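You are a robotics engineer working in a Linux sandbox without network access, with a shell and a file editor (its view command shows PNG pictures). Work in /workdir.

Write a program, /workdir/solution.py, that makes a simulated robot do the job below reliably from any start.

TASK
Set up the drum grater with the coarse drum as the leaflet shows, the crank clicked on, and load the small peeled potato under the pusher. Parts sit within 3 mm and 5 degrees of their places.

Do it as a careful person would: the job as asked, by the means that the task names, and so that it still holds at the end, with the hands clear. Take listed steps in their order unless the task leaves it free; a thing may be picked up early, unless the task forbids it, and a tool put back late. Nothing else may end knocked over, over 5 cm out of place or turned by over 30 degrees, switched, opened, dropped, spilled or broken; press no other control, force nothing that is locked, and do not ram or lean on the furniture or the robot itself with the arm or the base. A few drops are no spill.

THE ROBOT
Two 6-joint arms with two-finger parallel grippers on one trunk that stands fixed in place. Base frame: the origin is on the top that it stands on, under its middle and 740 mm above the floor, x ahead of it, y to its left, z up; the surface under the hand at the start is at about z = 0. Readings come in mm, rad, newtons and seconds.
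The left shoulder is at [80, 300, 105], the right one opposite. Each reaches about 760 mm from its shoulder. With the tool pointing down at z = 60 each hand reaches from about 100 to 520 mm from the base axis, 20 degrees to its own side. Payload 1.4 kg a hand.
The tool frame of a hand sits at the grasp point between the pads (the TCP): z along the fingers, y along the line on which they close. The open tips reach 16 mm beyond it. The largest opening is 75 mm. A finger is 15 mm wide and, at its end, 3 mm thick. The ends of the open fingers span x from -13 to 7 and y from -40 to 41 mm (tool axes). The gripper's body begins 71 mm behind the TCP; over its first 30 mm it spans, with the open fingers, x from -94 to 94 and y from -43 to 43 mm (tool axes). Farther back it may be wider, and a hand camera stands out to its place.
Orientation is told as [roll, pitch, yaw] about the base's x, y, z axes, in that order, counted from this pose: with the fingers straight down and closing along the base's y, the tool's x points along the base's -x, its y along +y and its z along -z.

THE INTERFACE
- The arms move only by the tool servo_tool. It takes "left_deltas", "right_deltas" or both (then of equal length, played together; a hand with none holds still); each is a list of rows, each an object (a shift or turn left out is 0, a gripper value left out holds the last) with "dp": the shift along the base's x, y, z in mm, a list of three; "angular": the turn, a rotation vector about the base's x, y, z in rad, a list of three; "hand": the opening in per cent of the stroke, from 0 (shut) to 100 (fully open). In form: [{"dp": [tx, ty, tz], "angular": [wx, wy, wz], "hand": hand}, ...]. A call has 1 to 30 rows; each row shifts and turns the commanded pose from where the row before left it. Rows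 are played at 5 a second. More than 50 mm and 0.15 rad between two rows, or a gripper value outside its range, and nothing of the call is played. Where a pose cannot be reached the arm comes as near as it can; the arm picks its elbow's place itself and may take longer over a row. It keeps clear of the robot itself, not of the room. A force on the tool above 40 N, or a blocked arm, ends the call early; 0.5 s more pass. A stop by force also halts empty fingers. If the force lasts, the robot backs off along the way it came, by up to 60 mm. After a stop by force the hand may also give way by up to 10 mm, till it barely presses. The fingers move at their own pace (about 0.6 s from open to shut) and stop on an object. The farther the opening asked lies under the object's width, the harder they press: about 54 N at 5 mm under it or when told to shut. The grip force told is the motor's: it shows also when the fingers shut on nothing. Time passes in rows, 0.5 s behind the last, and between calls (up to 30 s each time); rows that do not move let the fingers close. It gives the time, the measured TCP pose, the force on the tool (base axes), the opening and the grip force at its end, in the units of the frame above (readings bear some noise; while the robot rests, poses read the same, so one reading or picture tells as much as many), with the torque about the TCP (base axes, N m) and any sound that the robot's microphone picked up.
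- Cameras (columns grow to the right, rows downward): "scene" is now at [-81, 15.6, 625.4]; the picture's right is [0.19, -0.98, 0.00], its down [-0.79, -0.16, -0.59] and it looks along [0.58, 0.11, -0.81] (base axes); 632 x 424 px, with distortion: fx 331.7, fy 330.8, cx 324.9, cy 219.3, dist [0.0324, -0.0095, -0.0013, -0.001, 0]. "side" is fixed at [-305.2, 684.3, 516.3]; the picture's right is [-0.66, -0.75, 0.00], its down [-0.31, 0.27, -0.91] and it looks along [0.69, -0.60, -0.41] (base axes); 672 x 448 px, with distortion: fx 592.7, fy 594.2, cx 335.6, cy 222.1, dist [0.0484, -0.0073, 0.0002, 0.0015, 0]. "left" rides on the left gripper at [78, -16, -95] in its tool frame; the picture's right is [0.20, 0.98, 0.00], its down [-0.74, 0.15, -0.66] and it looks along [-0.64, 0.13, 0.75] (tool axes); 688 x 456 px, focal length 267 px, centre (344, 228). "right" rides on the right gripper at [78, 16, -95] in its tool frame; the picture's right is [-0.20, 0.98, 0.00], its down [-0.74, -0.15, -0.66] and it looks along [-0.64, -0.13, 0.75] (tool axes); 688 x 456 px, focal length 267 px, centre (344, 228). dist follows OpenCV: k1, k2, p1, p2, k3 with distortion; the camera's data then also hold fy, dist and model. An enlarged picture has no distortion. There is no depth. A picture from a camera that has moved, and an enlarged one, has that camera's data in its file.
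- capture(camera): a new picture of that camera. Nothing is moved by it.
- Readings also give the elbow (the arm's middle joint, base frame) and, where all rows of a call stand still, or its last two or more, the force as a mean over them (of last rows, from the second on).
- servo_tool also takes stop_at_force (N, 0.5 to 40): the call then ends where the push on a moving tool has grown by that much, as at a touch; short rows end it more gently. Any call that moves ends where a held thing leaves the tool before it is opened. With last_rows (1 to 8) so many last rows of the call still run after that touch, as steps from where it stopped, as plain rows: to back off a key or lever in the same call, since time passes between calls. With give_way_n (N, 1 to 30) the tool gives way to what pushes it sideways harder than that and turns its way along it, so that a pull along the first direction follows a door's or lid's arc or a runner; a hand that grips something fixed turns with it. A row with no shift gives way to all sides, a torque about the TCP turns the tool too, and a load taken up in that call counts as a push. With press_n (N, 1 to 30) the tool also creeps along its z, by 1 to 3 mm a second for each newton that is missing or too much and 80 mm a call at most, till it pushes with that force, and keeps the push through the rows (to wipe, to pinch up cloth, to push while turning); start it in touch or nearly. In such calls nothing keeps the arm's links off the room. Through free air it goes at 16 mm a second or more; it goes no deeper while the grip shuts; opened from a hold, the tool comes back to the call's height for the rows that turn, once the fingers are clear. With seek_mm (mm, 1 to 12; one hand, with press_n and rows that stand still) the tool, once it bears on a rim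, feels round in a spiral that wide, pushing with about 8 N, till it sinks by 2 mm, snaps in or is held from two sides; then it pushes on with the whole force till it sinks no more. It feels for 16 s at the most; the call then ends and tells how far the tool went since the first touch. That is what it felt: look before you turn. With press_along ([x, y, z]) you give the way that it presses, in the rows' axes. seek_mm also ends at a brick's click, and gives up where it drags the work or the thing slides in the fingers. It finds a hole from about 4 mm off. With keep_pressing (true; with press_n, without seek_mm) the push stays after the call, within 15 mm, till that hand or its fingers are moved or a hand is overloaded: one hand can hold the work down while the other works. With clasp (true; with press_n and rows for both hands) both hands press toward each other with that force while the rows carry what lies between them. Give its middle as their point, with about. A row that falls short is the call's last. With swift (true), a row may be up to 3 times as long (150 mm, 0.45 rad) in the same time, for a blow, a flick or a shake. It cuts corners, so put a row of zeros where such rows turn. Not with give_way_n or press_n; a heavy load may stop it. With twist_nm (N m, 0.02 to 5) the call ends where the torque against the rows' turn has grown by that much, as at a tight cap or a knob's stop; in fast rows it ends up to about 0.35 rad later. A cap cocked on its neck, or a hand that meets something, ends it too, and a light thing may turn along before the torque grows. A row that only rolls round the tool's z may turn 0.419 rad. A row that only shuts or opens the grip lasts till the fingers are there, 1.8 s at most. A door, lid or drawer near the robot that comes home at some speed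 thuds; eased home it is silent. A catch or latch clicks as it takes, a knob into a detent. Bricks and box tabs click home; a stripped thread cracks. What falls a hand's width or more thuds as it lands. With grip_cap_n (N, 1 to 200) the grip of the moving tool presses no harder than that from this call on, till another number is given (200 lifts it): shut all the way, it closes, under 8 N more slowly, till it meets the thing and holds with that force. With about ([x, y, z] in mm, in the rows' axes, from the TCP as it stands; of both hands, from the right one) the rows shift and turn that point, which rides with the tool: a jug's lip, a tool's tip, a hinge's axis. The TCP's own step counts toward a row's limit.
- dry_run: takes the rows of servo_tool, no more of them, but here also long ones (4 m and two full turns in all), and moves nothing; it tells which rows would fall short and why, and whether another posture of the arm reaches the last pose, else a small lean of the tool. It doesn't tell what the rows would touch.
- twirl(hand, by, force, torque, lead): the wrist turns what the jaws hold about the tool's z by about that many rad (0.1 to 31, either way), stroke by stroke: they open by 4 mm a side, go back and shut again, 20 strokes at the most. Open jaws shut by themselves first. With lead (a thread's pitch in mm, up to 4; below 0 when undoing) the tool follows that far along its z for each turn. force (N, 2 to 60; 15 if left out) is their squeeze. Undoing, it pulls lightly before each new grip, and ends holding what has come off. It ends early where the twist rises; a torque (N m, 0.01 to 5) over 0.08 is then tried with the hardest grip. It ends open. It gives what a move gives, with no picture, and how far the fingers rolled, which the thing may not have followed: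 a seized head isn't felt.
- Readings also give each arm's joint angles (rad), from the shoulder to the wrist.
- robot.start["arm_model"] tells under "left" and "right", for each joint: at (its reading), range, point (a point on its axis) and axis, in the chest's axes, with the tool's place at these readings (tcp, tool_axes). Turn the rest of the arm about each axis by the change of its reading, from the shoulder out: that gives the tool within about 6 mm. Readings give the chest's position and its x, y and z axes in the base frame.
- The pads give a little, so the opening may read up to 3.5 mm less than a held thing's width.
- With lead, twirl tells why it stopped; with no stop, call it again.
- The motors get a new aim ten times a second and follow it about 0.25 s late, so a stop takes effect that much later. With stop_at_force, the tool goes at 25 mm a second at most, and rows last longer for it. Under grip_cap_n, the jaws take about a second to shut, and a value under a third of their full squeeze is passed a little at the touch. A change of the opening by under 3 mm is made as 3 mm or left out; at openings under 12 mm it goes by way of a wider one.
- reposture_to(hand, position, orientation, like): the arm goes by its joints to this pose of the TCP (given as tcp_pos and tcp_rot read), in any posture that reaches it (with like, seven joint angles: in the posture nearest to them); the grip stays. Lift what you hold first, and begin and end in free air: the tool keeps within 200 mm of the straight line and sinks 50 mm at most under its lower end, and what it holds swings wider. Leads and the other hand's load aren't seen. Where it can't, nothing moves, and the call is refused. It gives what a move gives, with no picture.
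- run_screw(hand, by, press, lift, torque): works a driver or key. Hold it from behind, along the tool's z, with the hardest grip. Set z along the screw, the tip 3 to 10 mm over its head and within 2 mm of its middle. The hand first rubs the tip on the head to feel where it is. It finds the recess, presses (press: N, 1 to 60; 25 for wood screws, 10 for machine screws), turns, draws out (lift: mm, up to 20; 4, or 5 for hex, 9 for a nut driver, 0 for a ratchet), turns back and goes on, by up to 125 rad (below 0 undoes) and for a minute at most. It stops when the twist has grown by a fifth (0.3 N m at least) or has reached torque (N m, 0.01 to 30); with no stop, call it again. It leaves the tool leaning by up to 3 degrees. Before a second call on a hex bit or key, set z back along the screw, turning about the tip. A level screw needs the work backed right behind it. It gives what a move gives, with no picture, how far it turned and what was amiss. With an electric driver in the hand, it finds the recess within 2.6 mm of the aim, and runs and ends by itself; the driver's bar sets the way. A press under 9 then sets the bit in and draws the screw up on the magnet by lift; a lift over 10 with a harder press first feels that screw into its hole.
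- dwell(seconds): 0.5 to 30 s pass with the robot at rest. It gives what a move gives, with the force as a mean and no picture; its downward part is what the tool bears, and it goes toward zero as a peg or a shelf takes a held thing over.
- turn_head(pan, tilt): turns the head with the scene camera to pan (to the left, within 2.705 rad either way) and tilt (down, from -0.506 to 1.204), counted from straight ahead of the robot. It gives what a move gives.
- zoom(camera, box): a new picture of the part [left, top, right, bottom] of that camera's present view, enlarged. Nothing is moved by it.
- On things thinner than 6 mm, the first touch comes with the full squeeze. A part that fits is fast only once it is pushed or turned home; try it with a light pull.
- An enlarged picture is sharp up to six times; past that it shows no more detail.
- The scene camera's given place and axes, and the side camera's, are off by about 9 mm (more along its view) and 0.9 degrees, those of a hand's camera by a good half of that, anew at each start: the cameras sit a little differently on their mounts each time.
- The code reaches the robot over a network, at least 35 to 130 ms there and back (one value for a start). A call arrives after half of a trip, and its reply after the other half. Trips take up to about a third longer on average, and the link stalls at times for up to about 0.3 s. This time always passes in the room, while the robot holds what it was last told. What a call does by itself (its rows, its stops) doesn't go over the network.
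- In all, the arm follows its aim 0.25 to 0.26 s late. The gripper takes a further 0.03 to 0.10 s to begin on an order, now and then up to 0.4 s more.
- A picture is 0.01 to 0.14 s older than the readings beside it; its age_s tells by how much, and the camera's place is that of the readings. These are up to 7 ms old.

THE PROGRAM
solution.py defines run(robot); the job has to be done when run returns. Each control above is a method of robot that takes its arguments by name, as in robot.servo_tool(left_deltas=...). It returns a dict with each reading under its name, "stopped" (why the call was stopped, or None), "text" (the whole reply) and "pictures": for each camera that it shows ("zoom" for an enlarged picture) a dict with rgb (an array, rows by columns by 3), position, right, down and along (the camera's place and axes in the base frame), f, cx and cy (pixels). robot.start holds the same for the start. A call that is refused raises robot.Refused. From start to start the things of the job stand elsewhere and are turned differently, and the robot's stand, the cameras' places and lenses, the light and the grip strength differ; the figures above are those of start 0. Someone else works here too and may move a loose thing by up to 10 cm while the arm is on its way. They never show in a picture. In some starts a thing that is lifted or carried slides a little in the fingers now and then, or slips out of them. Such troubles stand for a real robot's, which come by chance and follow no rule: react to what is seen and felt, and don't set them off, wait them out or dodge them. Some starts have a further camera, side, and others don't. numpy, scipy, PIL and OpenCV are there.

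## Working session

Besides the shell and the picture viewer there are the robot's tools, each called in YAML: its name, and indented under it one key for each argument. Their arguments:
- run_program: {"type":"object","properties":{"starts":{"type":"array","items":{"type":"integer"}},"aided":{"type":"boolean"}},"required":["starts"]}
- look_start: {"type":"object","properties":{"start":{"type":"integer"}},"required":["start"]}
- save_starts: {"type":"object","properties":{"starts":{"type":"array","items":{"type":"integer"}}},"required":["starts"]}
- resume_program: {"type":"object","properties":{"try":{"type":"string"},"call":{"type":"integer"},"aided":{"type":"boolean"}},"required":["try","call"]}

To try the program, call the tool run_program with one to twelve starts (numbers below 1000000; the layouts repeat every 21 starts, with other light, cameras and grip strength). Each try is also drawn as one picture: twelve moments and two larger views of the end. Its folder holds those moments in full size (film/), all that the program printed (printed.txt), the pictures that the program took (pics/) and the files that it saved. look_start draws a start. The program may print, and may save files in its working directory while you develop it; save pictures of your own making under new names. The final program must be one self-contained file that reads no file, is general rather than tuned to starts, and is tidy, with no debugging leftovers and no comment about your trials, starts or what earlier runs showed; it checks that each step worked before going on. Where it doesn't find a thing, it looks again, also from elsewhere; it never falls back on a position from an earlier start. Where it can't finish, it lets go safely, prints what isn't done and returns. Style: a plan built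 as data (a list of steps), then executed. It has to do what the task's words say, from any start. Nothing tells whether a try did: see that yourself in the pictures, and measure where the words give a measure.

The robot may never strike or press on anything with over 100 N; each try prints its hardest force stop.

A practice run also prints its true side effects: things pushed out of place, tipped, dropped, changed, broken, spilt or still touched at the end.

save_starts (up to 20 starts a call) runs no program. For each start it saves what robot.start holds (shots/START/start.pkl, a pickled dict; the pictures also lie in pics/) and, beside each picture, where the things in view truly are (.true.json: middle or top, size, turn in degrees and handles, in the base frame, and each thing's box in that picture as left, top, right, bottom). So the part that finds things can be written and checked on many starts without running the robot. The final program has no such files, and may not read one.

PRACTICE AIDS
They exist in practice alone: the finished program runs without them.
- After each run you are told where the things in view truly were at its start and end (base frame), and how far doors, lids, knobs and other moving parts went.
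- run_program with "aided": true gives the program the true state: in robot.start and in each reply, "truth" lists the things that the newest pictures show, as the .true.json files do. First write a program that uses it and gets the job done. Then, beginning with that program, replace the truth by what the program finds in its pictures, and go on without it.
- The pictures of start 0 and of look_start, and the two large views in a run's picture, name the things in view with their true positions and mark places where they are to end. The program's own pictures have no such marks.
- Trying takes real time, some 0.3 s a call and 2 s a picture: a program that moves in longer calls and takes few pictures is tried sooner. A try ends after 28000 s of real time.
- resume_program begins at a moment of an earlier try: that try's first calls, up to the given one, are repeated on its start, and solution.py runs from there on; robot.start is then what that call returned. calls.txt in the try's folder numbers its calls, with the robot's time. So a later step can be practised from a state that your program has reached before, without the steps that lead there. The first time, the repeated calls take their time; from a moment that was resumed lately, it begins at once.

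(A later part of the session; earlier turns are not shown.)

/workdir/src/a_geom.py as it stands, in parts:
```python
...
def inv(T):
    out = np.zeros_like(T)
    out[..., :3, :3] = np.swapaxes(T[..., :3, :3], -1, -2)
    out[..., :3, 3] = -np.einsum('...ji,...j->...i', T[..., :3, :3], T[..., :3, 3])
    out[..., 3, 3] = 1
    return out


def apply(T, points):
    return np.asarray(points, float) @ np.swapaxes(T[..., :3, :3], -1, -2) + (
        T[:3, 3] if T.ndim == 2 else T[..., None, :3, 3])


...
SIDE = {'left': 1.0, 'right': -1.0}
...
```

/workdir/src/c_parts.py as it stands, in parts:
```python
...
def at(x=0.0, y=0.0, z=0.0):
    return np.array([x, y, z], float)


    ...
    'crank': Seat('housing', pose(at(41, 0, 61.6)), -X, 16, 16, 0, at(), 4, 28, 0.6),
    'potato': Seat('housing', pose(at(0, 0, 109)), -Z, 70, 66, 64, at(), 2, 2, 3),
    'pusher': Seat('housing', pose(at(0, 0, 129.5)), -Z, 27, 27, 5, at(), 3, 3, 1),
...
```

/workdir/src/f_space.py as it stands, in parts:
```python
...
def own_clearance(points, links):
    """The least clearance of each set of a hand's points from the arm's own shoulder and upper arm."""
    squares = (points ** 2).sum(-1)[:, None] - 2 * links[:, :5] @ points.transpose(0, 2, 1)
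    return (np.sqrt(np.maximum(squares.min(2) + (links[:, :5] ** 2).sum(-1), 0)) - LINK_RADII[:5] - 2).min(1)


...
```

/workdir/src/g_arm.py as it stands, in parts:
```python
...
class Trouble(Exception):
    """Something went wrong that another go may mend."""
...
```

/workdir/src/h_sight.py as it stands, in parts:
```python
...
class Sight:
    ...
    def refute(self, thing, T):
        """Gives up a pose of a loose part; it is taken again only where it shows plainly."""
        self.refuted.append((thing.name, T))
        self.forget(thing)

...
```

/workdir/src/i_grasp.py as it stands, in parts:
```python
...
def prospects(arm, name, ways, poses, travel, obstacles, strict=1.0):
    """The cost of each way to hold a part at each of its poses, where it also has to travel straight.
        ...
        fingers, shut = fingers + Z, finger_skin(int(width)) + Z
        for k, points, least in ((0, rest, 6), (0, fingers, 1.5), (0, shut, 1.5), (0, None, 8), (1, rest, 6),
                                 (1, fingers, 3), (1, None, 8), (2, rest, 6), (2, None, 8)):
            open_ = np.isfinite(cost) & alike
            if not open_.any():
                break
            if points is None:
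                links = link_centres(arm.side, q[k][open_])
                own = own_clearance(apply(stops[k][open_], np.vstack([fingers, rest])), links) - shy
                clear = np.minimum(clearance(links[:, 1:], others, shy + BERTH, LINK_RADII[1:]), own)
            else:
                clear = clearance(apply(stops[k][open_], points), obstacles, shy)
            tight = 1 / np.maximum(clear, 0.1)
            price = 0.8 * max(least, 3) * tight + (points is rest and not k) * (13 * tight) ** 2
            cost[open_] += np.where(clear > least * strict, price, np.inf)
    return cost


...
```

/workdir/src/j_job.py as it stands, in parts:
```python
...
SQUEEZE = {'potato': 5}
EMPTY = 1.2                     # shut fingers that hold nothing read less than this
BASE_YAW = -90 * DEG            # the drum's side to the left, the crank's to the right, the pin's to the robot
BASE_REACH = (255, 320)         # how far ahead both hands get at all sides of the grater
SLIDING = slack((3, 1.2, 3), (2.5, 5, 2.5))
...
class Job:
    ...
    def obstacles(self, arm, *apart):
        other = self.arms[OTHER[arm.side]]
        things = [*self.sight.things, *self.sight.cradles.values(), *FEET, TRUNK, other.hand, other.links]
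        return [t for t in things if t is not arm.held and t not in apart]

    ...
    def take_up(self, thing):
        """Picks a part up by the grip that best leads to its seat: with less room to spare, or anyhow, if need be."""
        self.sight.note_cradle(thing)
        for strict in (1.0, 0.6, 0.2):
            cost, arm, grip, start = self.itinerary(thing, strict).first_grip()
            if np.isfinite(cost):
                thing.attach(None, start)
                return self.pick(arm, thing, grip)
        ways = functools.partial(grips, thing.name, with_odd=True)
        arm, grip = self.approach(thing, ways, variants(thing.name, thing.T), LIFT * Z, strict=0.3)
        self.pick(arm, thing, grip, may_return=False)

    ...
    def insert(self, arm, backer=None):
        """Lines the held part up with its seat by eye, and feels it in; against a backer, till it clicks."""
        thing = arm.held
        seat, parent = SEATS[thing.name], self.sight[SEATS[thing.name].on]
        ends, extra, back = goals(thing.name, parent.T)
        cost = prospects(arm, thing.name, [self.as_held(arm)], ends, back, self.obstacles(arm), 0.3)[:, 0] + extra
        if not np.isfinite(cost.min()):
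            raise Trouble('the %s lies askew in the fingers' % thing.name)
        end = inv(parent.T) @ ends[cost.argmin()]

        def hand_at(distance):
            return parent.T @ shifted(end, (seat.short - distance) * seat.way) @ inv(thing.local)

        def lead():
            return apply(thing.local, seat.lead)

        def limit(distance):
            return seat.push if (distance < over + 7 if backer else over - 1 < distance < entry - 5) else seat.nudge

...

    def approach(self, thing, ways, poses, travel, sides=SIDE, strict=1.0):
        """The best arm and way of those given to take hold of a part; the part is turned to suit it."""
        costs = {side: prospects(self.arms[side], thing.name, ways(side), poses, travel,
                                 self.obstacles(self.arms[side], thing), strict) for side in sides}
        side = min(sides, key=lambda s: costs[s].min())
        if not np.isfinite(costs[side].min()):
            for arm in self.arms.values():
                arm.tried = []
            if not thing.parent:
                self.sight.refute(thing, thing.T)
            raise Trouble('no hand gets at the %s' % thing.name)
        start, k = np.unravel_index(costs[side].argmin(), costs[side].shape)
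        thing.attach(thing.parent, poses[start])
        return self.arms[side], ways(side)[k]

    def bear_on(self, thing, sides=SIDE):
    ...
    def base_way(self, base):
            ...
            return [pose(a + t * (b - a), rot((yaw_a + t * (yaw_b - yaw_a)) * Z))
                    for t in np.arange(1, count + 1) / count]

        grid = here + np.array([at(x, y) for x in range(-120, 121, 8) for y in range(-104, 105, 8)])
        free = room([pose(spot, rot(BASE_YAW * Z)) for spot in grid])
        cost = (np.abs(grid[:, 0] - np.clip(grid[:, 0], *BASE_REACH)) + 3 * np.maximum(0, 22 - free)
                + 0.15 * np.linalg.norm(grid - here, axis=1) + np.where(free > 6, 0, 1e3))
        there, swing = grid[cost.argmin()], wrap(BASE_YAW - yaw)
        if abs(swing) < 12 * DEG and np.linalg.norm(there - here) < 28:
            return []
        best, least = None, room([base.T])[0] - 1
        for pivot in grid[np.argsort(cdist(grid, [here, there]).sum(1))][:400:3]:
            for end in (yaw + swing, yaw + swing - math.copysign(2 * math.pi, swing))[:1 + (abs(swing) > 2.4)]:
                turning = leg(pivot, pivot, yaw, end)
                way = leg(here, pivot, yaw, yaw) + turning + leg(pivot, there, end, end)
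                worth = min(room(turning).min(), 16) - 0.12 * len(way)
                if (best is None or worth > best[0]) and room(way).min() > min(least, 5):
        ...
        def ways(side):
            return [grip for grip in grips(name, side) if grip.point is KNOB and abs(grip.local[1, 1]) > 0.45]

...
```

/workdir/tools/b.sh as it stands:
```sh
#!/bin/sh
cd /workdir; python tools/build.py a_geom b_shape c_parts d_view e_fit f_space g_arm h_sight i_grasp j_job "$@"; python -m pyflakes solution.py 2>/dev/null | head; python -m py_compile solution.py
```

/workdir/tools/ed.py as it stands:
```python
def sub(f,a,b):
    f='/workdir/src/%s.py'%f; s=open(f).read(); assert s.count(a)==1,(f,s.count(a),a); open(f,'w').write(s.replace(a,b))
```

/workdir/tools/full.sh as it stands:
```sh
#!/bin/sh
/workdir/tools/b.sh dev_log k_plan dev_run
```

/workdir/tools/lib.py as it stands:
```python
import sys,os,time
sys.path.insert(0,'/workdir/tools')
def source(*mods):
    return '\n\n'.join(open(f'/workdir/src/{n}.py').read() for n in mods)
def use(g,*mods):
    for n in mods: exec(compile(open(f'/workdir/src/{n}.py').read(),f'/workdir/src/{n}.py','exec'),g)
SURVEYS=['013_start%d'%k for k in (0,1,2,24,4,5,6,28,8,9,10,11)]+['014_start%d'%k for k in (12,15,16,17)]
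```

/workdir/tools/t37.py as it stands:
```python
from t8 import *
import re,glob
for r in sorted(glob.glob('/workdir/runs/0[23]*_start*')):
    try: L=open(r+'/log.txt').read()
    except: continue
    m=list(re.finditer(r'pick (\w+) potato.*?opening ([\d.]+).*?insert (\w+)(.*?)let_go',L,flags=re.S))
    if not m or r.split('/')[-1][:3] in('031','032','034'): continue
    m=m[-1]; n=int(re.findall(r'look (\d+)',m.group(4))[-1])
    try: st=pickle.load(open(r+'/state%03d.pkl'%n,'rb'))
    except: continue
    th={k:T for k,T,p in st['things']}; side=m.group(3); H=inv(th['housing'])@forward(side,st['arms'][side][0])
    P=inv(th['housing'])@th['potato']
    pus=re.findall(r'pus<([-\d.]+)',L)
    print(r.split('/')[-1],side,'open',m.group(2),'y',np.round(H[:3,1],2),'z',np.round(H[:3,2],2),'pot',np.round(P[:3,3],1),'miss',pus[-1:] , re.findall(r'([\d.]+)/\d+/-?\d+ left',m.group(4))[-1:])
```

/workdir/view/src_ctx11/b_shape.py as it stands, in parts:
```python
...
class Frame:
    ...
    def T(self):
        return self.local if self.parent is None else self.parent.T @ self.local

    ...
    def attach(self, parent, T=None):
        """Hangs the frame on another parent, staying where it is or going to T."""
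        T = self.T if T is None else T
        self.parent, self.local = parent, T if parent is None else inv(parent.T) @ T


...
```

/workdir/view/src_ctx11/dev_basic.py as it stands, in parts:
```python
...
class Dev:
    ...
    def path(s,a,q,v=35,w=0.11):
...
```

```bash
cd /workdir; cp -r src view/src_ctx12; grep -n "\.touch\|\.short\|\.clear\b" src/[a-k]_*.py | grep -v "^src/j_job"; cat src/h_sight.py
```

```text
src/f_space.py:88:                    return self.shorten(path, is_free)[1:]
src/h_sight.py:306:        view.maps.clear()
src/h_sight.py:365:            for short, T in itertools.product(np.arange(-16 * (name == 'pusher'), seat.touch - 3, 12), turns):
src/i_grasp.py:142:    T = shifted(parent_pose @ seat.local, -seat.short * way)
src/i_grasp.py:143:    back = -(seat.clear - seat.short + STAND_OFF) * way
# ----------------------------------------------------------------------------
# Finding things and keeping track of them
# ----------------------------------------------------------------------------

HEAD_AIM = {'pan': -0.1, 'tilt': 0.95}
CELL = 100.0
CELLS = [at(x, y) for x in np.arange(50, 651, CELL) for y in np.arange(-600, 601, CELL)]
SPOTS = np.array([[at(x, y, 15) for y in range(-600, 601, 30)] for x in range(40, 521, 30)])
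FLAT = ('board', 'leaflet', 'base')
TOPS = {'board': 10.0, 'base': 14.5}
PARTS = ('fine drum', 'housing', 'bowl', 'drum', 'pusher', 'potato', 'crank', 'pin')
LYING = slack((3.5, 3.5, 1.8), 3)    # of a part that the head alone has seen
# Turns after which a part looks much the same, and how far apart lines have to lie to tell (mm).
LOOK_ALIKE = {'housing': (turn(math.pi * Z), 2.2), 'pusher': (turn(math.pi / 2 * Z), 1.3)}
# A thing's telling colour, the least of it that shows (square mm), and the least support for a find.
SIGNS = {'board': ('wood', 9000, 0.3), 'leaflet': ('black', 300, 0.3), 'base': ('green', 4500, 0.4),
         'drum': ('red', 300, 0.4), 'fine drum': ('yellow', 300, 0.4), 'pusher': ('green', 1200, 0.4),
         'potato': ('potato', 300, 0.4), 'crank': ('green', 250, 0.4), 'pin': ('red', 80, 0.4),
         'housing': ('cream', 3000, 0.35), 'bowl': ('steel', 3000, 0.4)}


def root_of(covariance):
    values, vectors = np.linalg.eigh(covariance)
    return vectors * np.sqrt(np.where(values > 1e-10, values, 0))


def widened(S, more):
    return root_of(S @ S.T + more @ more.T)


def loosened(thing, more, about=None):
    """A thing's slack and more, with turns about a point of its parent's frame; turns that don't show are left out."""
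    more = more.copy()
    if about is not None:
        more[:3] += np.cross(more[3:].T, thing.local[:3, 3] - about).T
    S = widened(thing.slack, more)
    if thing.name in ROUND:
        axis = thing.local[:3, :3] @ ROUND[thing.name]
        S[3:] -= (np.eye(3) if thing.name == 'potato' else np.outer(axis, axis)) @ S[3:]
    return S


def loosen(thing, more, about=None):
    thing.slack = loosened(thing, more, about)


def reseat(thing, memory=0.0, along=0.5):
    """Draws what is believed of a seated part back into its seat's play, keeping a share of the rest."""
    seat, T = SEATS[thing.name], in_line(thing)
    if thing.name == 'bowl':
        thing.local, thing.slack = pose(at(*thing.local[:2, 3], seat.local[2, 3])), level_slack(1.5, 0)
        return
    thing.local, thing.slack = nudged(T, memory * step_to(T, thing.local)), memory * thing.slack
    way, fresh = np.abs(seat.way), math.sqrt(1 - memory ** 2)
    swing = way * along * (thing.name == 'crank')
    loosen(thing, slack(along * way + fresh * seat.play * (1 - way), fresh * 1.2 + swing))


def age(thing, along=0.5):
    """Lets a thing have shifted a little since it was last seen."""
    if on_seat(thing):
        reseat(thing, 0.5, along)
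    else:
        loosen(thing, level_slack(0.7, 0.4) if thing.name in FLAT else slack((0.5, 0.5, 0.3), 0.5))


def astray(thing):
    """The slack for a thing that is not just where it was: slid in the fingers, along its seat, or on the table."""
    if on_seat(thing):
        return loosened(thing, slack(1.5 + 5 * np.abs(SEATS[thing.name].way), 4))
    if thing.parent:
        return loosened(thing, slack((8, 2, 8), (5, 14, 5)), at())
    return loosened(thing, level_slack(10, 7) if thing.name in FLAT else slack((11, 11, 2), (4, 4, 13)))


def stitch(whole, tiles, size):
    """One picture, size times as large, from enlarged tiles of different brightness."""
    wanted = cv2.resize(whole.rgb, None, fx=size, fy=size).astype(np.float32)
    total, weight = np.zeros_like(wanted), np.full(wanted.shape[:2], 1e-6, np.float32)
    middle = size * (whole.middle + 0.5)
    for tile in tiles:
        k, rgb = size * whole.f / tile['f'], np.asarray(tile['rgb'], np.float32)
        M = np.column_stack([k * np.eye(2), middle - 0.5 - k * (np.array([tile['cx'], tile['cy']]) - 0.5)])
        fade = np.minimum(cv2.distanceTransform(np.pad(np.ones(rgb.shape[:2], np.uint8), 1), cv2.DIST_C, 3), 40)
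        fade = cv2.warpAffine(fade[1:-1, 1:-1] - 1, M, weight.shape[::-1])
        rgb = cv2.warpAffine(rgb, M, weight.shape[::-1])
        a, b = wanted[fade > 0][::37, 1], rgb[fade > 0][::37, 1]
        plain = (np.maximum(a, b) < 240) & (np.minimum(a, b) > 30)
        total += rgb * fade[..., None] * (np.median(a[plain] / b[plain]) if plain.any() else 1)
        weight += fade
    rgb = np.clip(total / weight[..., None], 0, 255).astype(np.uint8)
    return {'rgb': rgb, 'f': size * whole.f, 'cx': middle[0], 'cy': middle[1]}


class Sight:
    """What is known of where things are, and the looks that keep it true."""

    def __init__(self, body):
        self.body, self.robot, self.arms = body, body.robot, list(body.arms.values())
        self.things, self.whole, self.view, self.cradles, self.refuted = [], {}, None, {}, []
        self.unseen = np.ones(SPOTS.shape[:2])
        self.body.note(self.robot.turn_head(**HEAD_AIM))
        self.head = Frame('scene', camera_pose(self.robot.capture(camera='scene')['pictures']['scene']))
        self.head.slack = slack(9, 0.9)
        self.plates = [Frame(side + ' plate', pose(column(side) * [1, 1, 0]), SHAPES['plate']) for side in SIDE]
        for arm in self.arms:
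            self.whole[arm.camera] = View(arm.camera, self.robot.capture(camera=arm.side)['pictures'][arm.side])
            arm.camera.slack = slack((5.5, 3, 5.5), 0.35)

    def get(self, name):
        return next((thing for thing in self.things if thing.name == name), None)

    def __getitem__(self, name):
        if not self.get(name):
            raise Trouble('the %s is not to be seen' % name)
        return self.get(name)

    def scenery(self):
        return [*self.things, *self.plates, *(f for arm in self.arms for f in (arm.hand, arm.links))]

    def level(self, spot):
        """The height of the table, board or base under a spot."""
        return max([TOPS[t.name] for t in self.things
                    if t.name in TOPS and t.shape.height_over(apply(inv(t.T), [at(*spot[:2], 5)]))[0] < 0], default=0.0)

    def note_cradle(self, thing):
        """A part that lies as it was laid out has its cradle under it."""
        rise = thing.T[2, 0]
        is_laid_out = 0.2 < rise < 0.5 or thing.name == 'drum' and rise < 0.1
        if thing.name in CRADLES and self.level(thing.centre) and is_laid_out:
            self.cradles[thing.name] = Frame('cradle', pose(thing.T[:3, 3] * (1, 1, 0), rot(yaw_of(thing.T) * Z)),
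                                             CRADLES[thing.name])

    def panorama(self, camera, size):
        """All that a camera sees, size times as sharp."""
        whole = self.whole[camera] = View(camera, self.robot.capture(camera=camera.name)['pictures'][camera.name])
        tile = whole.size // size + (10, 7)
        corners = [(whole.size - tile) * (i, j) // (size - 1) for j in range(size) for i in range(size)]
        tiles = [self.robot.zoom(camera=camera.name, box=[*c.tolist(), *(c + tile).tolist()]) for c in corners]
        return View(camera, stitch(whole, [t['pictures']['zoom'] for t in tiles], size), whole.white)

    def coverage(self, camera, T, screens):
        """How well a camera at this pose sees the table round each of SPOTS, from 0 to 1."""
        whole, local = self.whole[camera], apply(inv(T), SPOTS)
        shown = (local[..., 2] > 15) & whole.inside(whole.pixels(local))
        shown[shown] = ~hidden_by(screens, T[:3, 3], SPOTS[shown])
        return cv2.blur(shown.astype(np.float32), (3, 3)) ** 3

    def guesses(self, thing, view, ups, unclaimed):
        """The poses in which a thing's lines best match the view where enough of its colour is, the best first."""
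        shape, area, sums, found = thing.shape, SIGNS[thing.name][1], cv2.integral(unclaimed), []
        carried = [t for t in self.things if thing in t.lineage()]
        for cell in (c for c in CELLS if thing.name == 'leaflet' or c[0] < 600):
            spot = cell if thing.name in FLAT else cell + self.level(cell) * Z
            middle = spot + shape.half.min() * Z
            scale = view.f / np.linalg.norm(middle - view.camera.T[:3, 3])
            pixel, reach = view.project(middle), (shape.radius + 0.4 * CELL) * scale
            (x0, y0), (x1, y1) = np.clip([pixel - reach, pixel + reach], 0, view.size).astype(int)
            if sums[y1, x1] - sums[y0, x1] - sums[y1, x0] + sums[y0, x0] < area * scale ** 2:
                continue
            shrink = int(np.clip(shape.radius * scale / 16, 2, 6))
            maps = view.search_maps(shrink)
            corners = view.project(middle + 0.55 * CELL * np.array([X + Y, X - Y]))
            reach = np.ceil(np.abs(corners - pixel).max(0) / shrink).astype(int)
            for up in ups:
                for yaw in self.headings(thing, up):
                    thing.local = resting(shape, up, spot, yaw)
                    trace = Trace(view, thing, carried, 110)
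                    if len(trace) > 20:
                        index, layers, offsets, weights = template(trace, shrink)
                        score = match_template(maps, layers, (trace.pixels[index] + offsets + 0.5) / shrink - 0.5,
                                               weights, -reach, 2 * reach + 1)
                        best = np.unravel_index(score.argmax(), score.shape)
                        there = pixel + shrink * (best[::-1] - reach)
                        rise = 0 if thing.name in FLAT else self.level(view.on_level(there, middle[2])) - spot[2]
                        place = view.on_level(there, middle[2] + rise)
                        found.append((score[best], shifted(thing.local, place - middle)))
        return [T for _, T in sorted(found, key=lambda item: -item[0])]

    @staticmethod
    def headings(thing, up):
        if thing.name == 'leaflet':
            return np.arange(-12, 13, 4) * DEG
        if thing.name == 'board':
            return np.arange(0, 180, 6) * DEG
        if thing.name == 'potato' or abs(up @ ROUND.get(thing.name, at())) > 0.9:
            return [0.0]
        return np.arange(0, 360, 8 if thing.name == 'base' else 12) * DEG

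    @staticmethod
    def claimed(view, things, sought):
        """Where these things may show the colour of the one sought; a tall one may cover a leaflet's foot."""
        mask, colour = np.zeros(view.size[::-1], np.uint8), SIGNS[sought][0]
        for thing in things:
            foot = at(43, 0, 85) * (thing.name == 'leaflet' and sought in ('pusher', 'drum'))
            for solid in thing.shape.solids if colour != 'cream' else ():
                corners = solid.corners + (solid.corners[:, 2:] < 50) * foot
                if COLOURS[solid.colour] == colour or thing.name == 'leaflet':
                    cv2.fillConvexPoly(mask, cv2.convexHull(view.project(apply(thing.T, corners)).astype(np.int32)), 1)
        return mask

    def spill(self, thing, view, unclaimed):
        """How much of a thing's telling colour shows close round it, for the area that it covers."""
        if thing.name in (*FLAT, 'housing', 'bowl'):
            return 0.0
        own = self.claimed(view, [thing], thing.name)
        scale = view.f / np.linalg.norm(thing.centre - view.camera.T[:3, 3])
        inner, outer = (cv2.dilate(own, np.ones((2 * int(mm * scale) + 3,) * 2, np.uint8)) for mm in (1.5, 20))
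        return min(float(unclaimed[outer > inner].sum()) / max(np.count_nonzero(own), 1), 0.25)

    def overlap(self, thing, among=None):
        """How deep a thing lies in the others."""
        points = apply(thing.T, np.vstack([thing.shape.skin(20), *(s.centre for s in thing.shape.solids)]))
        others = [o for o in [*(among or self.scenery()), TRUNK] if o is not thing and o.name != 'board']
        if thing.name in FLAT:
            return max([2 * thing.shape.half[1] - 30 - np.linalg.norm(o.centre - thing.centre)
                        for o in self.things if o.name == thing.name], default=0)
        return -min(o.shape.height_over(apply(inv(o.T), points)).min() for o in others)

    def refute(self, thing, T):
        """Gives up a pose of a loose part; it is taken again only where it shows plainly."""
        self.refuted.append((thing.name, T))
        self.forget(thing)

    def is_refuted(self, thing):
        return any(name == thing.name and gap(T, U)[0] < 12 and gap(T, U)[1] < 0.3
                   for name, U in self.refuted for T in variants(name, thing.T))

    def finds(self, thing, view, ups, is_leaning, unclaimed):
        """A few poses in which a thing shows in the view with these directions up: their worth, support and pose."""
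        is_flat, tilt, tried = thing.name in FLAT, 10 if is_leaning else 6, []
        for T in self.guesses(thing, view, ups, unclaimed):
            thing.local = T
            if any(gap(T, U)[0] < 15 and gap(T, U)[1] < 0.35 for U in tried) or self.overlap(thing) > 14:
                continue
            tried.append(T)
            play = level_slack(10, 5) if is_flat else slack((6, 6, 2), (tilt, tilt, 7))
            fit = Fit({thing: play, self.head: self.head.slack * is_flat}, self.scenery())
            if fit.lock(view, thing, SIGNS[thing.name][2]) and self.overlap(thing) < 8:
                trace = Trace(view, thing, self.scenery())
                support = fit.support[view, thing] * min(1, 0.2 + len(trace) / trace.unhidden)
                worth = support - 0.12 * self.is_refuted(thing)
                if is_leaning:
                    worth -= 0.05 if self.overlap(thing, [*self.things, *self.cradles.values()]) > -10 else 0.22
                if worth > SIGNS[thing.name][2]:
                    yield worth - self.spill(thing, view, unclaimed), support, thing.local
            fit.set(0 * fit.u)
            if len(tried) == 8:
                break

    def search(self, thing, view):
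        """Looks all over the view for a thing, in its usual poses first, and adds it to those known."""
        (colour, _, needed), before, found = SIGNS[thing.name], thing.local, []
        unclaimed = view.colours[COLOURS.index(colour)] * (1 - self.claimed(view, self.things, thing.name))
        for ups, is_leaning in [*((ups, False) for ups in RESTS[thing.name]), (leanings(thing.name), True)]:
            if all(worth < needed + 0.2 for worth, *_ in found):
                found += self.finds(thing, view, ups, is_leaning, unclaimed)
        _, thing.support, thing.local = max(found, key=lambda find: find[0], default=(0, thing.support, before))
        if found:
            thing.slack = level_slack(12, 2) if thing.name in FLAT else LYING
            self.things.append(thing)
            self.turns_out_otherwise(thing, [view])
        return bool(found)

    def keep(self, fit):
        """Stores what a fit has told of each frame."""
        covariance = np.linalg.inv(fit.information)
        for f, (_, S, part) in fit.free.items():
            f.slack = root_of(S @ covariance[part, part] @ S.T)
        for arm in self.arms:
            if arm.hand in fit.free:
                _, S, part = fit.free[arm.hand]
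                arm.learn(S, fit.u[part], covariance[part, part])

    def calibrate(self, view):
        """Finds where the head's camera truly sits, from the arms' plates and the flat things."""
        flat = [t for t in self.things if t.name in FLAT]
        fit = Fit({self.head: self.head.slack, **{t: t.slack for t in flat},
                   **{p: level_slack(0.5, 0.2) for p in self.plates}}, self.scenery())
        for thing in flat + self.plates:
            fit.lock(view, thing, 0.25)
        fit.finish()
        self.keep(fit)

    def survey(self):
        """Finds again, in a new panorama from the head, all that has been lost or moved."""
        self.view = None
        view = self.view = self.panorama(self.head, 3)
        for thing in sorted(self.things, key=lambda t: len(t.lineage())):
            if thing in self.things and thing.name != 'leaflet' and not self.confirm(thing, view):
                if thing.name not in FLAT:
                    self.forget(thing)
                else:
                    self.things.remove(thing)
                    if not self.search(thing, view):
                        self.things.append(thing)
        for name in FLAT + PARTS:
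            if name == PARTS[0] and np.abs(self.head.slack).max() > 5:
                self.calibrate(view)
            for _ in range(sum(t.name == name for t in self.things), 1 + (name in FLAT[:2])):
                if not self.is_seated(name, view) and not self.search(Frame(name, shape=SHAPES[name]), view):
                    break
        for thing in self.things:
            if thing.name in PARTS and not thing.parent:
                self.ground(thing)
        view.maps.clear()
        unseen = 1 - 0.85 * self.coverage(self.head, self.head.T, self.scenery())
        self.unseen = np.minimum(self.unseen, unseen) if self.missing() else np.ones_like(unseen)

    def missing(self):
        return [name for name in ('base', *SEATS) if not self.get(name)]

    def seek(self, camera):
        """Looks for the missing parts in all that a hand's camera sees."""
        view = self.panorama(camera, 2)
        known = [t for t in self.things if t.name not in ROUGHNESS]
        fit, _ = match([{f: f.slack for f in (camera.parent, *known)}], self.scenery(), [view], [], known)
        self.keep(fit)
        LOG.append(' '.join('%s%d' % (t.name[:3], 100 * s) for (_, t), s in fit.support.items()))  # DEV
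        for name in self.missing():
            self.search(Frame(name, shape=SHAPES[name]), view)
        self.unseen *= 1 - 0.85 * self.coverage(camera, camera.T, self.scenery())

    def ground(self, thing):
        """Moves a loose part along the head's line of sight, on which it is least well known, till it rests."""
        points, sight = apply(thing.T, thing.shape.corners), self.head.T[:3, 3] - thing.centre
        height = min(points[:, 2].min(), *(t.shape.height_over(apply(inv(t.T), points)).min()
                                           for t in self.things if t.name in TOPS))
        thing.local = shifted(thing.local, -np.clip(height, -5, 4) * sight / sight[2])

    def confirm(self, thing, view):
        """Whether a thing is about where it is taken to be, or too much hidden to tell."""
        trace = Trace(view, thing, self.scenery())
        if on_seat(thing) and thing.name == 'potato':
            return not self.is_on('pusher') or self.holds_pusher_up()
        if len(trace) < 0.4 * trace.unhidden and not on_seat(thing) or any(arm.held is thing for arm in self.arms):
            return True
        before, is_loose = thing.T, not on_seat(thing) and thing.name not in FLAT
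        if on_seat(thing):
            age(thing, 1.5)
        elif not is_loose:
            loosen(thing, level_slack(2, 1.5))
        fit = Fit({thing: slack((3, 3, 0.5), (1, 1, 3)) if is_loose else thing.slack}, self.scenery())
        fit.lock(view, thing, SIGNS[thing.name][2] if on_seat(thing) else max(0.3, 0.78 * thing.support))
        if not is_loose:
            self.keep(fit)
        elif gap(before, thing.T)[0] < 3:
            thing.local = before
        else:
            thing.slack = LYING
        LOG.append('%s%d' % (thing.name[:3], 100 * fit.support.get((view, thing), 0)))  # DEV
        return bool(fit.pairs)

    def is_seated(self, name, view):
        """Whether a lost part is on its way into its seat; if so, it is known again."""
        seat = SEATS.get(name)
        parent = seat and self.get(seat.on)
        if not parent or parent.name != 'base' and not on_seat(parent):
            return False
        thing, finds = Frame(name, seat.local, SHAPES[name], parent), []
        if name == 'potato':
            finds = [(1, thing.local, thing.slack)] * (self.holds_pusher_up() or self.shows_potato(view))
        else:
            turns = [turn(a * DEG * X) for a in range(-48, 97, 16)] if name == 'crank' else [np.eye(4)]
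            for short, T in itertools.product(np.arange(-16 * (name == 'pusher'), seat.touch - 3, 12), turns):
                thing.local, thing.slack = shifted(seat.local @ T, -short * seat.way), np.zeros((6, 6))
                reseat(thing, 0, 5)
                fit = Fit({thing: thing.slack}, self.scenery())
                if fit.lock(view, thing, SIGNS[name][2]):
                    self.keep(fit)
                    finds.append((fit.support[view, thing], thing.local, thing.slack))
        if finds:
            _, thing.local, thing.slack = max(finds, key=lambda find: find[0])
            self.things.append(thing)
            LOG.append('seated %s %.2f' % (name, _))  # DEV
        return bool(finds)

    def is_on(self, name):
        return bool(self.get(name)) and on_seat(self[name])

    def holds_pusher_up(self):
        return self.is_on('pusher') and bool(miss(self['pusher'])[0] > -10)

    def shows_potato(self, view):
        """Whether a hand's view down the hopper shows the potato, which is darker and more yellow in there."""
        pixels = view.project(apply(self['housing'].T, np.vstack([circle(at(z=124), r) for r in (4, 8, 12)])))
        share = np.max([sample(view.colours[COLOURS.index(c)], pixels) for c in ('potato', 'yellow', 'wood')], 0).mean()
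        LOG.append('hopper %.2f' % share)  # DEV
        return view.camera is not self.head and bool(share > 0.4)

    def forget(self, thing):
        self.things = [t for t in self.things if thing not in t.lineage()]

    def is_bare(self, spot, radius):
        """Whether the last panorama shows nothing but table or board round a spot."""
        pixels = self.view.project(np.vstack([circle(spot, r, Z, 90) for r in np.arange(4, radius, 2.0)]))
        slope = np.hypot(*(sample(s, pixels) for s in self.view.slopes)).max(-1)
        return self.view.inside(pixels).all() and (slope > 6).mean() < 0.004

    def close_up(self, camera, things):
        """An enlarged picture of as much of the things as a camera sees, or None."""
        whole, margin = self.whole[camera], 9 if camera is self.head else 28
        pixels = np.vstack([Trace(whole, thing, self.scenery(), 120).pixels for thing in things])
        if len(pixels) < 16:
            return None
        low, high = pixels.min(0) - margin, pixels.max(0) + margin
        size = np.clip(((high - low) / whole.size).max(), 1 / 6, 1) * whole.size
        corner = np.clip((low + high - size) / 2, 0, whole.size - size)
        box = np.concatenate([corner, corner + size]).astype(int).tolist()
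        return View(camera, self.robot.zoom(camera=camera.name, box=box)['pictures']['zoom'], whole.white)

    def look(self, things, cameras, around=(), wide=False):
        """Takes pictures of things and mends all poses by them; things around them help where they show.

        A thing has to be found by one camera at least, and a single one by the last, unless it is hidden from that.
        """
        views = [self.close_up(c, [*things, *around] if wide and c is not self.head else things) for c in cameras]
        views = [view for view in views if view]
        frames = dict.fromkeys(f for thing in [*things, *around, *cameras] for f in thing.lineage())
        for f in frames:
            if f.shape in SHAPES.values():
                age(f)
        slacks, before = {f: f.slack for f in frames}, {thing: thing.T for thing in things}
        wider = {**slacks, **{f: astray(f) for f in (*things, *(t.lineage()[-1] for t in things if on_seat(t)))}}
        wider.update({arm.hand: widened(arm.hand.slack, slack(5, 1)) for arm in self.arms if arm.hand in frames})
        fit, wanted = match([slacks, wider], self.scenery(), views, things, around)
        self.keep(fit)
        for view, thing in wanted:
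            is_needed = view.camera is cameras[-1] and len(things) == 1
            if not any(t is thing and (v is view or not is_needed) for v, t in fit.pairs):
                if thing.name in PARTS and not thing.parent:
                    self.refute(thing, before[thing])
                raise Trouble('the %s is not where it was' % thing.name)
        for thing in things:
            if not on_seat(thing) and self.turns_out_otherwise(thing, [view for view, t in fit.pairs if t is thing]):
                raise Trouble('the %s is turned otherwise than it seemed' % thing.name)

    def calibrate_hands(self):
        """Finds where the hands' cameras truly sit, from the fingers at a few openings."""
        fits = {arm: Fit({arm.camera: arm.camera.slack}, []) for arm in self.arms}
        for opening in (STROKE, 40, 12):
            self.body.fingers(self.arms, opening)
            for arm, fit in fits.items():
                fingers = Frame('fingers', shape=Shape(*finger_solids(round(arm.opening, 1))), parent=arm.hand)
                fit.lock(self.close_up(arm.camera, [fingers]), fingers)
        for fit in fits.values():
            fit.finish()
            self.keep(fit)

    def turns_out_otherwise(self, thing, views):
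        """Whether the lines that tell a thing from its look-alike pose speak for that pose; if so, it is turned."""
        if thing.name not in LOOK_ALIKE or not views:
            return False
        (change, apart), start, poses, traces, shown = LOOK_ALIKE[thing.name], thing.local, [], [], [0, 0]
        for thing.local in (start, start @ change):
            trial = Fit({thing: slack(2, 1.5)}, self.scenery())
            trial.polish([(view, thing) for view in views], trial.u, trial.information, (3, 1.6, 1))
            poses.append(thing.local)
            traces.append([Trace(view, thing, self.scenery(), 600) for view in views])
        for k in (0, 1):
            for own, other in zip(traces[k], traces[1 - k]):
                if len(own) and len(other):
                    own.find_edges(4)
                    near = np.exp(-0.5 * (own.offsets / np.maximum(1.2, 0.4 * own.scale)[:, None]) ** 2)
                    telling = cdist(own.pixels, other.pixels).min(1) > np.maximum(3, apart * own.scale)
                    shown[k] += (own.good * near).max(1)[telling].sum()
        is_better = shown[1] > 1.4 * shown[0] + 6
        LOG.append('alike %d:%d' % tuple(shown))  # DEV
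        thing.local = poses[1] if is_better else start
        return is_better
```

```bash
cd /workdir/tools; OMP_NUM_THREADS=1 python t37.py
```

```text
023_start0 left open 43.7 y [-0.35  0.94 -0.  ] z [ 0.94  0.35 -0.01] pot [1.000e-01 1.000e-01 1.778e+02] miss ['0.1'] ['3.3']
026_start2 left open 44.4 y [-0.33  0.94  0.01] z [0.94 0.33 0.  ] pot [  0.3  -0.3 178.7] miss [] ['0.8']
028_start1 left open 40.6 y [-0.35  0.94  0.  ] z [ 0.94  0.35 -0.01] pot [  0.2   0.2 180.4] miss ['0.9'] ['11.7']
028_start2 left open 44.5 y [-0.34  0.94  0.01] z [0.94 0.34 0.  ] pot [-1.000e-01  5.000e-01  1.779e+02] miss ['-2.5'] ['1.4']
028_start4 left open 44.8 y [-0.35  0.94  0.  ] z [ 0.94  0.35 -0.02] pot [ 1.000e-01 -7.000e-01  1.786e+02] miss [] ['1.4']
028_start8 left open 44.5 y [-0.34  0.94 -0.  ] z [0.94 0.34 0.02] pot [ -0.5   0.2 180.4] miss ['1.2'] ['2.4']
029_start47 right open 45.4 y [-0.72 -0.7   0.  ] z [-0.43  0.45 -0.78] pot [  0.8   0.2 177.7] miss [] ['1.0']
029_start52 right open 44.7 y [-0.49 -0.86 -0.13] z [-0.51  0.41 -0.76] pot [  0.5  -0.  179.9] miss ['-2.4'] ['7.4']
029_start54 right open 44.9 y [-0.86 -0.51  0.01] z [-0.33  0.54 -0.78] pot [ -0.4  -0.2 179.7] miss ['-2.9'] ['2.0']
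029_start6 right open 45.1 y [-0.87 -0.5   0.01] z [-0.33  0.56 -0.76] pot [  0.2   0.5 179.8] miss ['-3.3'] ['4.6']
029_start60 right open 45.7 y [-0.87 -0.5   0.01] z [-0.32  0.54 -0.78] pot [-2.000e-01  1.000e-01  1.808e+02] miss ['-2.9'] ['1.8']
030_start49 right open 41.1 y [-0.97 -0.26  0.01] z [-0.17  0.62 -0.77] pot [  0.    0.  179.6] miss ['-2.4'] ['1.0']
030_start51 left open 45.0 y [-0.71  0.7  -0.01] z [ 0.46  0.45 -0.76] pot [  0.9  -0.4 181.2] miss ['-2.7'] ['0.1']
030_start53 right open 40.9 y [-0.25 -0.96 -0.12] z [-0.6   0.25 -0.76] pot [ -0.3   0.2 179.5] miss ['-2.6'] ['1.3']
030_start57 right open 43.0 y [-0.87 -0.5   0.01] z [-0.32  0.55 -0.77] pot [ -0.2  -0.3 181.1] miss ['-3.7'] ['0.4']
033_start55 left open 42.1 y [-0.7   0.71 -0.01] z [ 0.46  0.44 -0.77] pot [  0.3  -0.3 177.8] miss [] ['0.4']
033_start56 left open 44.5 y [-0.7   0.71  0.01] z [ 0.45  0.45 -0.77] pot [-1.000e-01 -3.000e-01  1.817e+02] miss ['-1.2'] ['1.3']
033_start58 right open 45.4 y [-0.87 -0.5  -0.  ] z [-0.32  0.56 -0.77] pot [-1.000e-01  3.000e-01  1.812e+02] miss ['-2.4'] ['1.5']
033_start59 left open 44.7 y [-0.7   0.71  0.  ] z [ 0.45  0.45 -0.77] pot [  0.3   0.4 179.4] miss ['-2.6'] ['0.5']
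035_start61 left open 45.0 y [-0.5   0.87 -0.  ] z [ 0.56  0.32 -0.76] pot [-1.000e-01 -5.000e-01  1.802e+02] miss ['-3.6'] ['1.4']
035_start63 right open 43.5 y [-0.7  -0.7   0.12] z [-0.59  0.49 -0.64] pot [  0.2  -0.2 180. ] miss ['-1.3'] ['0.9']
035_start64 right open 46.1 y [-0.7  -0.7  -0.11] z [-0.4   0.52 -0.76] pot [ 1.000e-01 -2.000e-01  1.808e+02] miss ['1.6'] ['1.2']
035_start65 left open 41.5 y [-0.26  0.96  0.12] z [ 0.6   0.26 -0.76] pot [  0.    0.2 180.5] miss ['-2.8'] ['0.3']
```

```bash
cd /workdir; cat > /tmp/e1.py <<'EOF'
import sys; sys.path.insert(0,'tools')
from ed import sub
sub('j_job',"BASE_REACH = (255, 320)","BASE_REACH = (285, 320)")
sub('j_job',"np.linalg.norm(there - here) < 28:","np.linalg.norm(there - here) < 21:")
sub('i_grasp',"own = own_clearance(apply(stops[k][open_], np.vstack([fingers, rest])), links) - shy\n",
 "own = own_clearance(apply(stops[k][open_], np.vstack([fingers, rest])), links) - shy - 12 * strict\n")
sub('c_parts',"-Z, 70, 66, 64, at(), 2, 2, 3)","-Z, 70, 58, 64, at(), 2, 2, 3)")
sub('j_job',"""        if not np.isfinite(cost.min()):
            raise Trouble('the %s lies askew in the fingers' % thing.name)
        end =""","""        if not np.isfinite(cost.min()):
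            raise Trouble('the %s lies askew in the fingers' % thing.name)
        if thing.name == 'potato':
            cost += 1.2 * (arm.opening - POTATO_MIDDLE) * ((ends @ inv(thing.local))[:, :3, 1] @ parent.T[:3, 1]) ** 2
        end =""")
sub('j_job',"EMPTY = 1.2 ","POTATO_MIDDLE = 43.7            # a wider grip spans the potato's length, which is to lie along the hopper's\nEMPTY = 1.2 ")
sub('j_job','''    def approach(self, thing, ways, poses, travel, sides=SIDE, strict=1.0):
        """The best arm and way of those given to take hold of a part; the part is turned to suit it."""
        costs = {side: prospects(self.arms[side], thing.name, ways(side), poses, travel,
                                 self.obstacles(self.arms[side], thing), strict) for side in sides}
        side = min(sides, key=lambda s: costs[s].min())
        if not np.isfinite(costs[side].min()):
            for arm in self.arms.values():
                arm.tried = []
            if not thing.parent:
                self.sight.refute(thing, thing.T)
            raise Trouble('no hand gets at the %s' % thing.name)
        start, k = np.unravel_index(costs[side].argmin(), costs[side].shape)
        thing.attach(thing.parent, poses[start])
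        return self.arms[side], ways(side)[k]
''','''    def approach(self, thing, ways, poses, travel, sides=SIDE, levels=(1.0, 0.3)):
        """The best arm and way of those given to take hold of a part; the part is turned to suit it."""
        for strict in levels:
            costs = {side: prospects(self.arms[side], thing.name, ways(side), poses, travel,
                                     self.obstacles(self.arms[side], thing), strict) for side in sides}
            side = min(sides, key=lambda s: costs[s].min())
            if np.isfinite(costs[side].min()):
                start, k = np.unravel_index(costs[side].argmin(), costs[side].shape)
                thing.attach(thing.parent, poses[start])
                return self.arms[side], ways(side)[k]
        for arm in self.arms.values():
            arm.tried = []
        if not thing.parent:
            self.sight.refute(thing, thing.T)
        raise Trouble('no hand gets at the %s' % thing.name)
''')
sub('j_job',"LIFT * Z, strict=0.3)\n        self.pick","LIFT * Z, levels=[0.3])\n        self.pick")
EOF
python /tmp/e1.py; ls view/things_*; cd tools; OMP_NUM_THREADS=1 python t38.py
```

```text
view/things_0.pkl
view/things_1.pkl
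view/things_10.pkl
view/things_11.pkl
view/things_12.pkl
view/things_15.pkl
view/things_16.pkl
view/things_17.pkl
view/things_2.pkl
view/things_24.pkl
view/things_28.pkl
view/things_4.pkl
view/things_5.pkl
view/things_6.pkl
view/things_8.pkl
view/things_9.pkl
0 left none
0 right 5 5.1 p[ 149. -180.  133.] z[ 0.5  0.3 -0.8] x[ 0.7 -0.6  0.3] room 0.24 [ 1.83 -0.72  2.42  1.29 -0.58 -0.75] own 34 feet 45 trunk 45 links-trunk 38 col 107
15 left 1 5.6 p[ 169. -151.  134.] z[ 0.4 -0.3 -0.9] x[0.9 0.5 0.2] room 0.61 [-1.56  0.45  1.39  0.92  0.4   1.23] own 202 feet 45 trunk 45 links-trunk 27 col 415
15 right 8 4.8 p[ 160. -181.  129.] z[ 0.6  0.3 -0.7] x[ 0.6 -0.8  0.2] room 0.21 [ 1.81 -0.78  2.49  1.21 -0.7  -0.59] own 27 feet 45 trunk 45 links-trunk 45 col 102
30 left 6 3.9 p[ 172. -152.  124.] z[ 0.7 -0.3 -0.7] x[-0.3  0.7 -0.6] room 0.63 [-1.55  0.54  1.28  0.91  0.76 -0.41] own 201 feet 45 trunk 30 links-trunk 29 col 438
30 right 11 4.2 p[ 175. -174.  130.] z[ 0.6  0.2 -0.8] x[ 0.6 -0.7  0.3] room 0.34 [ 1.65 -0.63  2.43  1.18 -0.64 -0.78] own 46 feet 45 trunk 45 links-trunk 32 col 128
45 left 25 3.4 p[ 182. -157.  119.] z[ 0.8 -0.2 -0.6] x[-0.5  0.4 -0.8] room 0.52 [-1.54  0.55  1.3   0.89  0.88 -0.77] own 204 feet 45 trunk 42 links-trunk 31 col 439
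45 right 21 3.1 p[ 177. -172.  112.] z[ 0.9  0.1 -0.4] x[-0.5  0.2 -0.9] room 0.24 [ 1.67 -0.66  2.53  1.29 -1.1   1.78] own 26 feet 34 trunk 45 links-trunk 42 col 109
60 left 56 3.1 p[ 201. -153.  122.] z[ 0.7 -0.3 -0.6] x[-0.1  0.9 -0.5] room 0.61 [-1.51  0.58  1.26  0.86  0.79 -0.13] own 192 feet 45 trunk 45 links-trunk 39 col 449
60 right 46 2.7 p[ 192. -168.  113.] z[ 0.9 -0.  -0.5] x[-0.5  0.  -0.9] room 0.30 [ 1.54 -0.56  2.48  1.18 -1.1   1.52] own 43 feet 35 trunk 45 links-trunk 40 col 134
```

```bash
cd /workdir/tools; export OMP_NUM_THREADS=1; (timeout 550 python t8.py 0,1,2,4,5,6,8,9 280 > /tmp/a.txt 2>&1 &) ; timeout 550 python t8.py 10,11,12,15,16,17,24,28 280 > /tmp/b.txt 2>&1; sleep 15; cat /tmp/a.txt /tmp/b.txt
```

```text
0 280.0 32 bow l1.4/1.4 hou r1.6/2.6 pin l4.6/6.5 dru l3.8/3.3 cra r4.7 >r3.6/5.3 pot r4.7/2.5 pus r1.9/4.6
1 280.0 -126 bow l1.3/1.4 hou r1.4/4.5 pin r3.3 pass10.8/3.8 dru l2.9/3.0 cra r4.6/4.8 pot r2.8/3.5 pus r1.9/5.1
2 280.0 22 bow l1.4/1.4 hou l1.4/4.4 pin l3.2 pass12.7/5.6 dru l6.8/7.7 cra r3.9/4.4 pot l4.0/5.1 pus r1.8/4.7
4 280.0 27 bow l1.4/1.4 hou l1.8 pass15.6/6.7 pin l4.7/6.5 dru l3.7/3.3 cra r4.0/4.5 pot l2.4/2.7 pus r1.9/4.7
5 280.0 -129 bow l1.4/1.4 hou r1.4 pass9.3/2.4 pin r3.2 pass10.9/3.9 dru l3.0/3.0 cra r3.5/4.8 pot r2.3/3.1
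6 280.0 -136 bow l1.3/1.3 hou r3.5 pass14.0/5.3 pin r3.2 pass11.0/4.0 dru l2.9/3.0 cra r3.7/4.8 pot r3.1/3.1 pus r2.0/5.1
8 280.0 -136 bow l1.4/1.4 hou r2.0 pass10.4/2.4 pin r3.3 pass11.0/4.0 dru l2.9/3.0 cra r3.5/4.8 pot r2.9/3.6 pus r1.7/5.1
9 280.0 26 bow l1.4/1.4 hou l1.4/4.3 pin l4.3/6.5 dru l3.9/3.3 cra r3.4/4.5 pot l2.3/2.7 pus r1.8/4.6
peak MB 184 cpu 126
10 280.0 27 bow l1.4/1.4 hou l1.4/4.3 pin l4.2/6.3 dru l3.9/3.3 cra r4.0/4.5 pot r3.0/3.2 pus r1.8/4.7
11 280.0 27 bow l1.3/1.4 hou r1.7/2.6 pin l4.1/6.5 dru l3.9/3.3 cra r4.8/4.5 pot r3.5/3.2 pus r1.9/4.6
12 280.0 -133 bow l1.4/1.3 hou r2.3 pass10.5/2.4 pin r3.3 pass10.9/3.9 dru l2.9/3.0 cra r4.4/5.6 pot r2.3/3.1 pus r2.1/5.6
15 280.0 -127 bow l1.4/1.3 hou r2.5 pass10.5/2.5 pin r3.1 pass10.8/3.8 dru l3.0/3.0 cra r3.5/4.8 pot r2.5/3.0 pus r1.7/5.1
16 280.0 -129 bow l1.4/1.4 hou l1.4/4.3 pin r3.4 pass10.9/3.9 dru l3.0/3.0 cra r3.5/4.8 pot r2.3/3.1 pus r2.4 >l1.9/4.9
17 280.0 22 bow l1.4/1.4 hou l1.3/4.4 pin l4.3/6.5 dru l3.8/3.3 cra r3.8/4.4 pot l2.4/2.7 pus r1.7/4.7
24 280.0 -125 bow l1.4/1.3 hou r1.2/4.5 pin r3.2 pass10.8/3.8 dru l2.9/3.0 cra r3.7/4.8 pot r2.2/3.0 pus r2.0/5.1
28 280.0 -139 bow l1.3/1.3 hou r1.6 pass14.7/5.9 pin r3.0 pass11.0/4.0 dru l3.0/3.0 cra r4.9/4.8 pot r2.2/3.1 pus r2.2/5.4
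peak MB 161 cpu 111
```

```bash
cd /workdir; tools/full.sh; wc -l solution.py
```

```text
2936 solution.py
```

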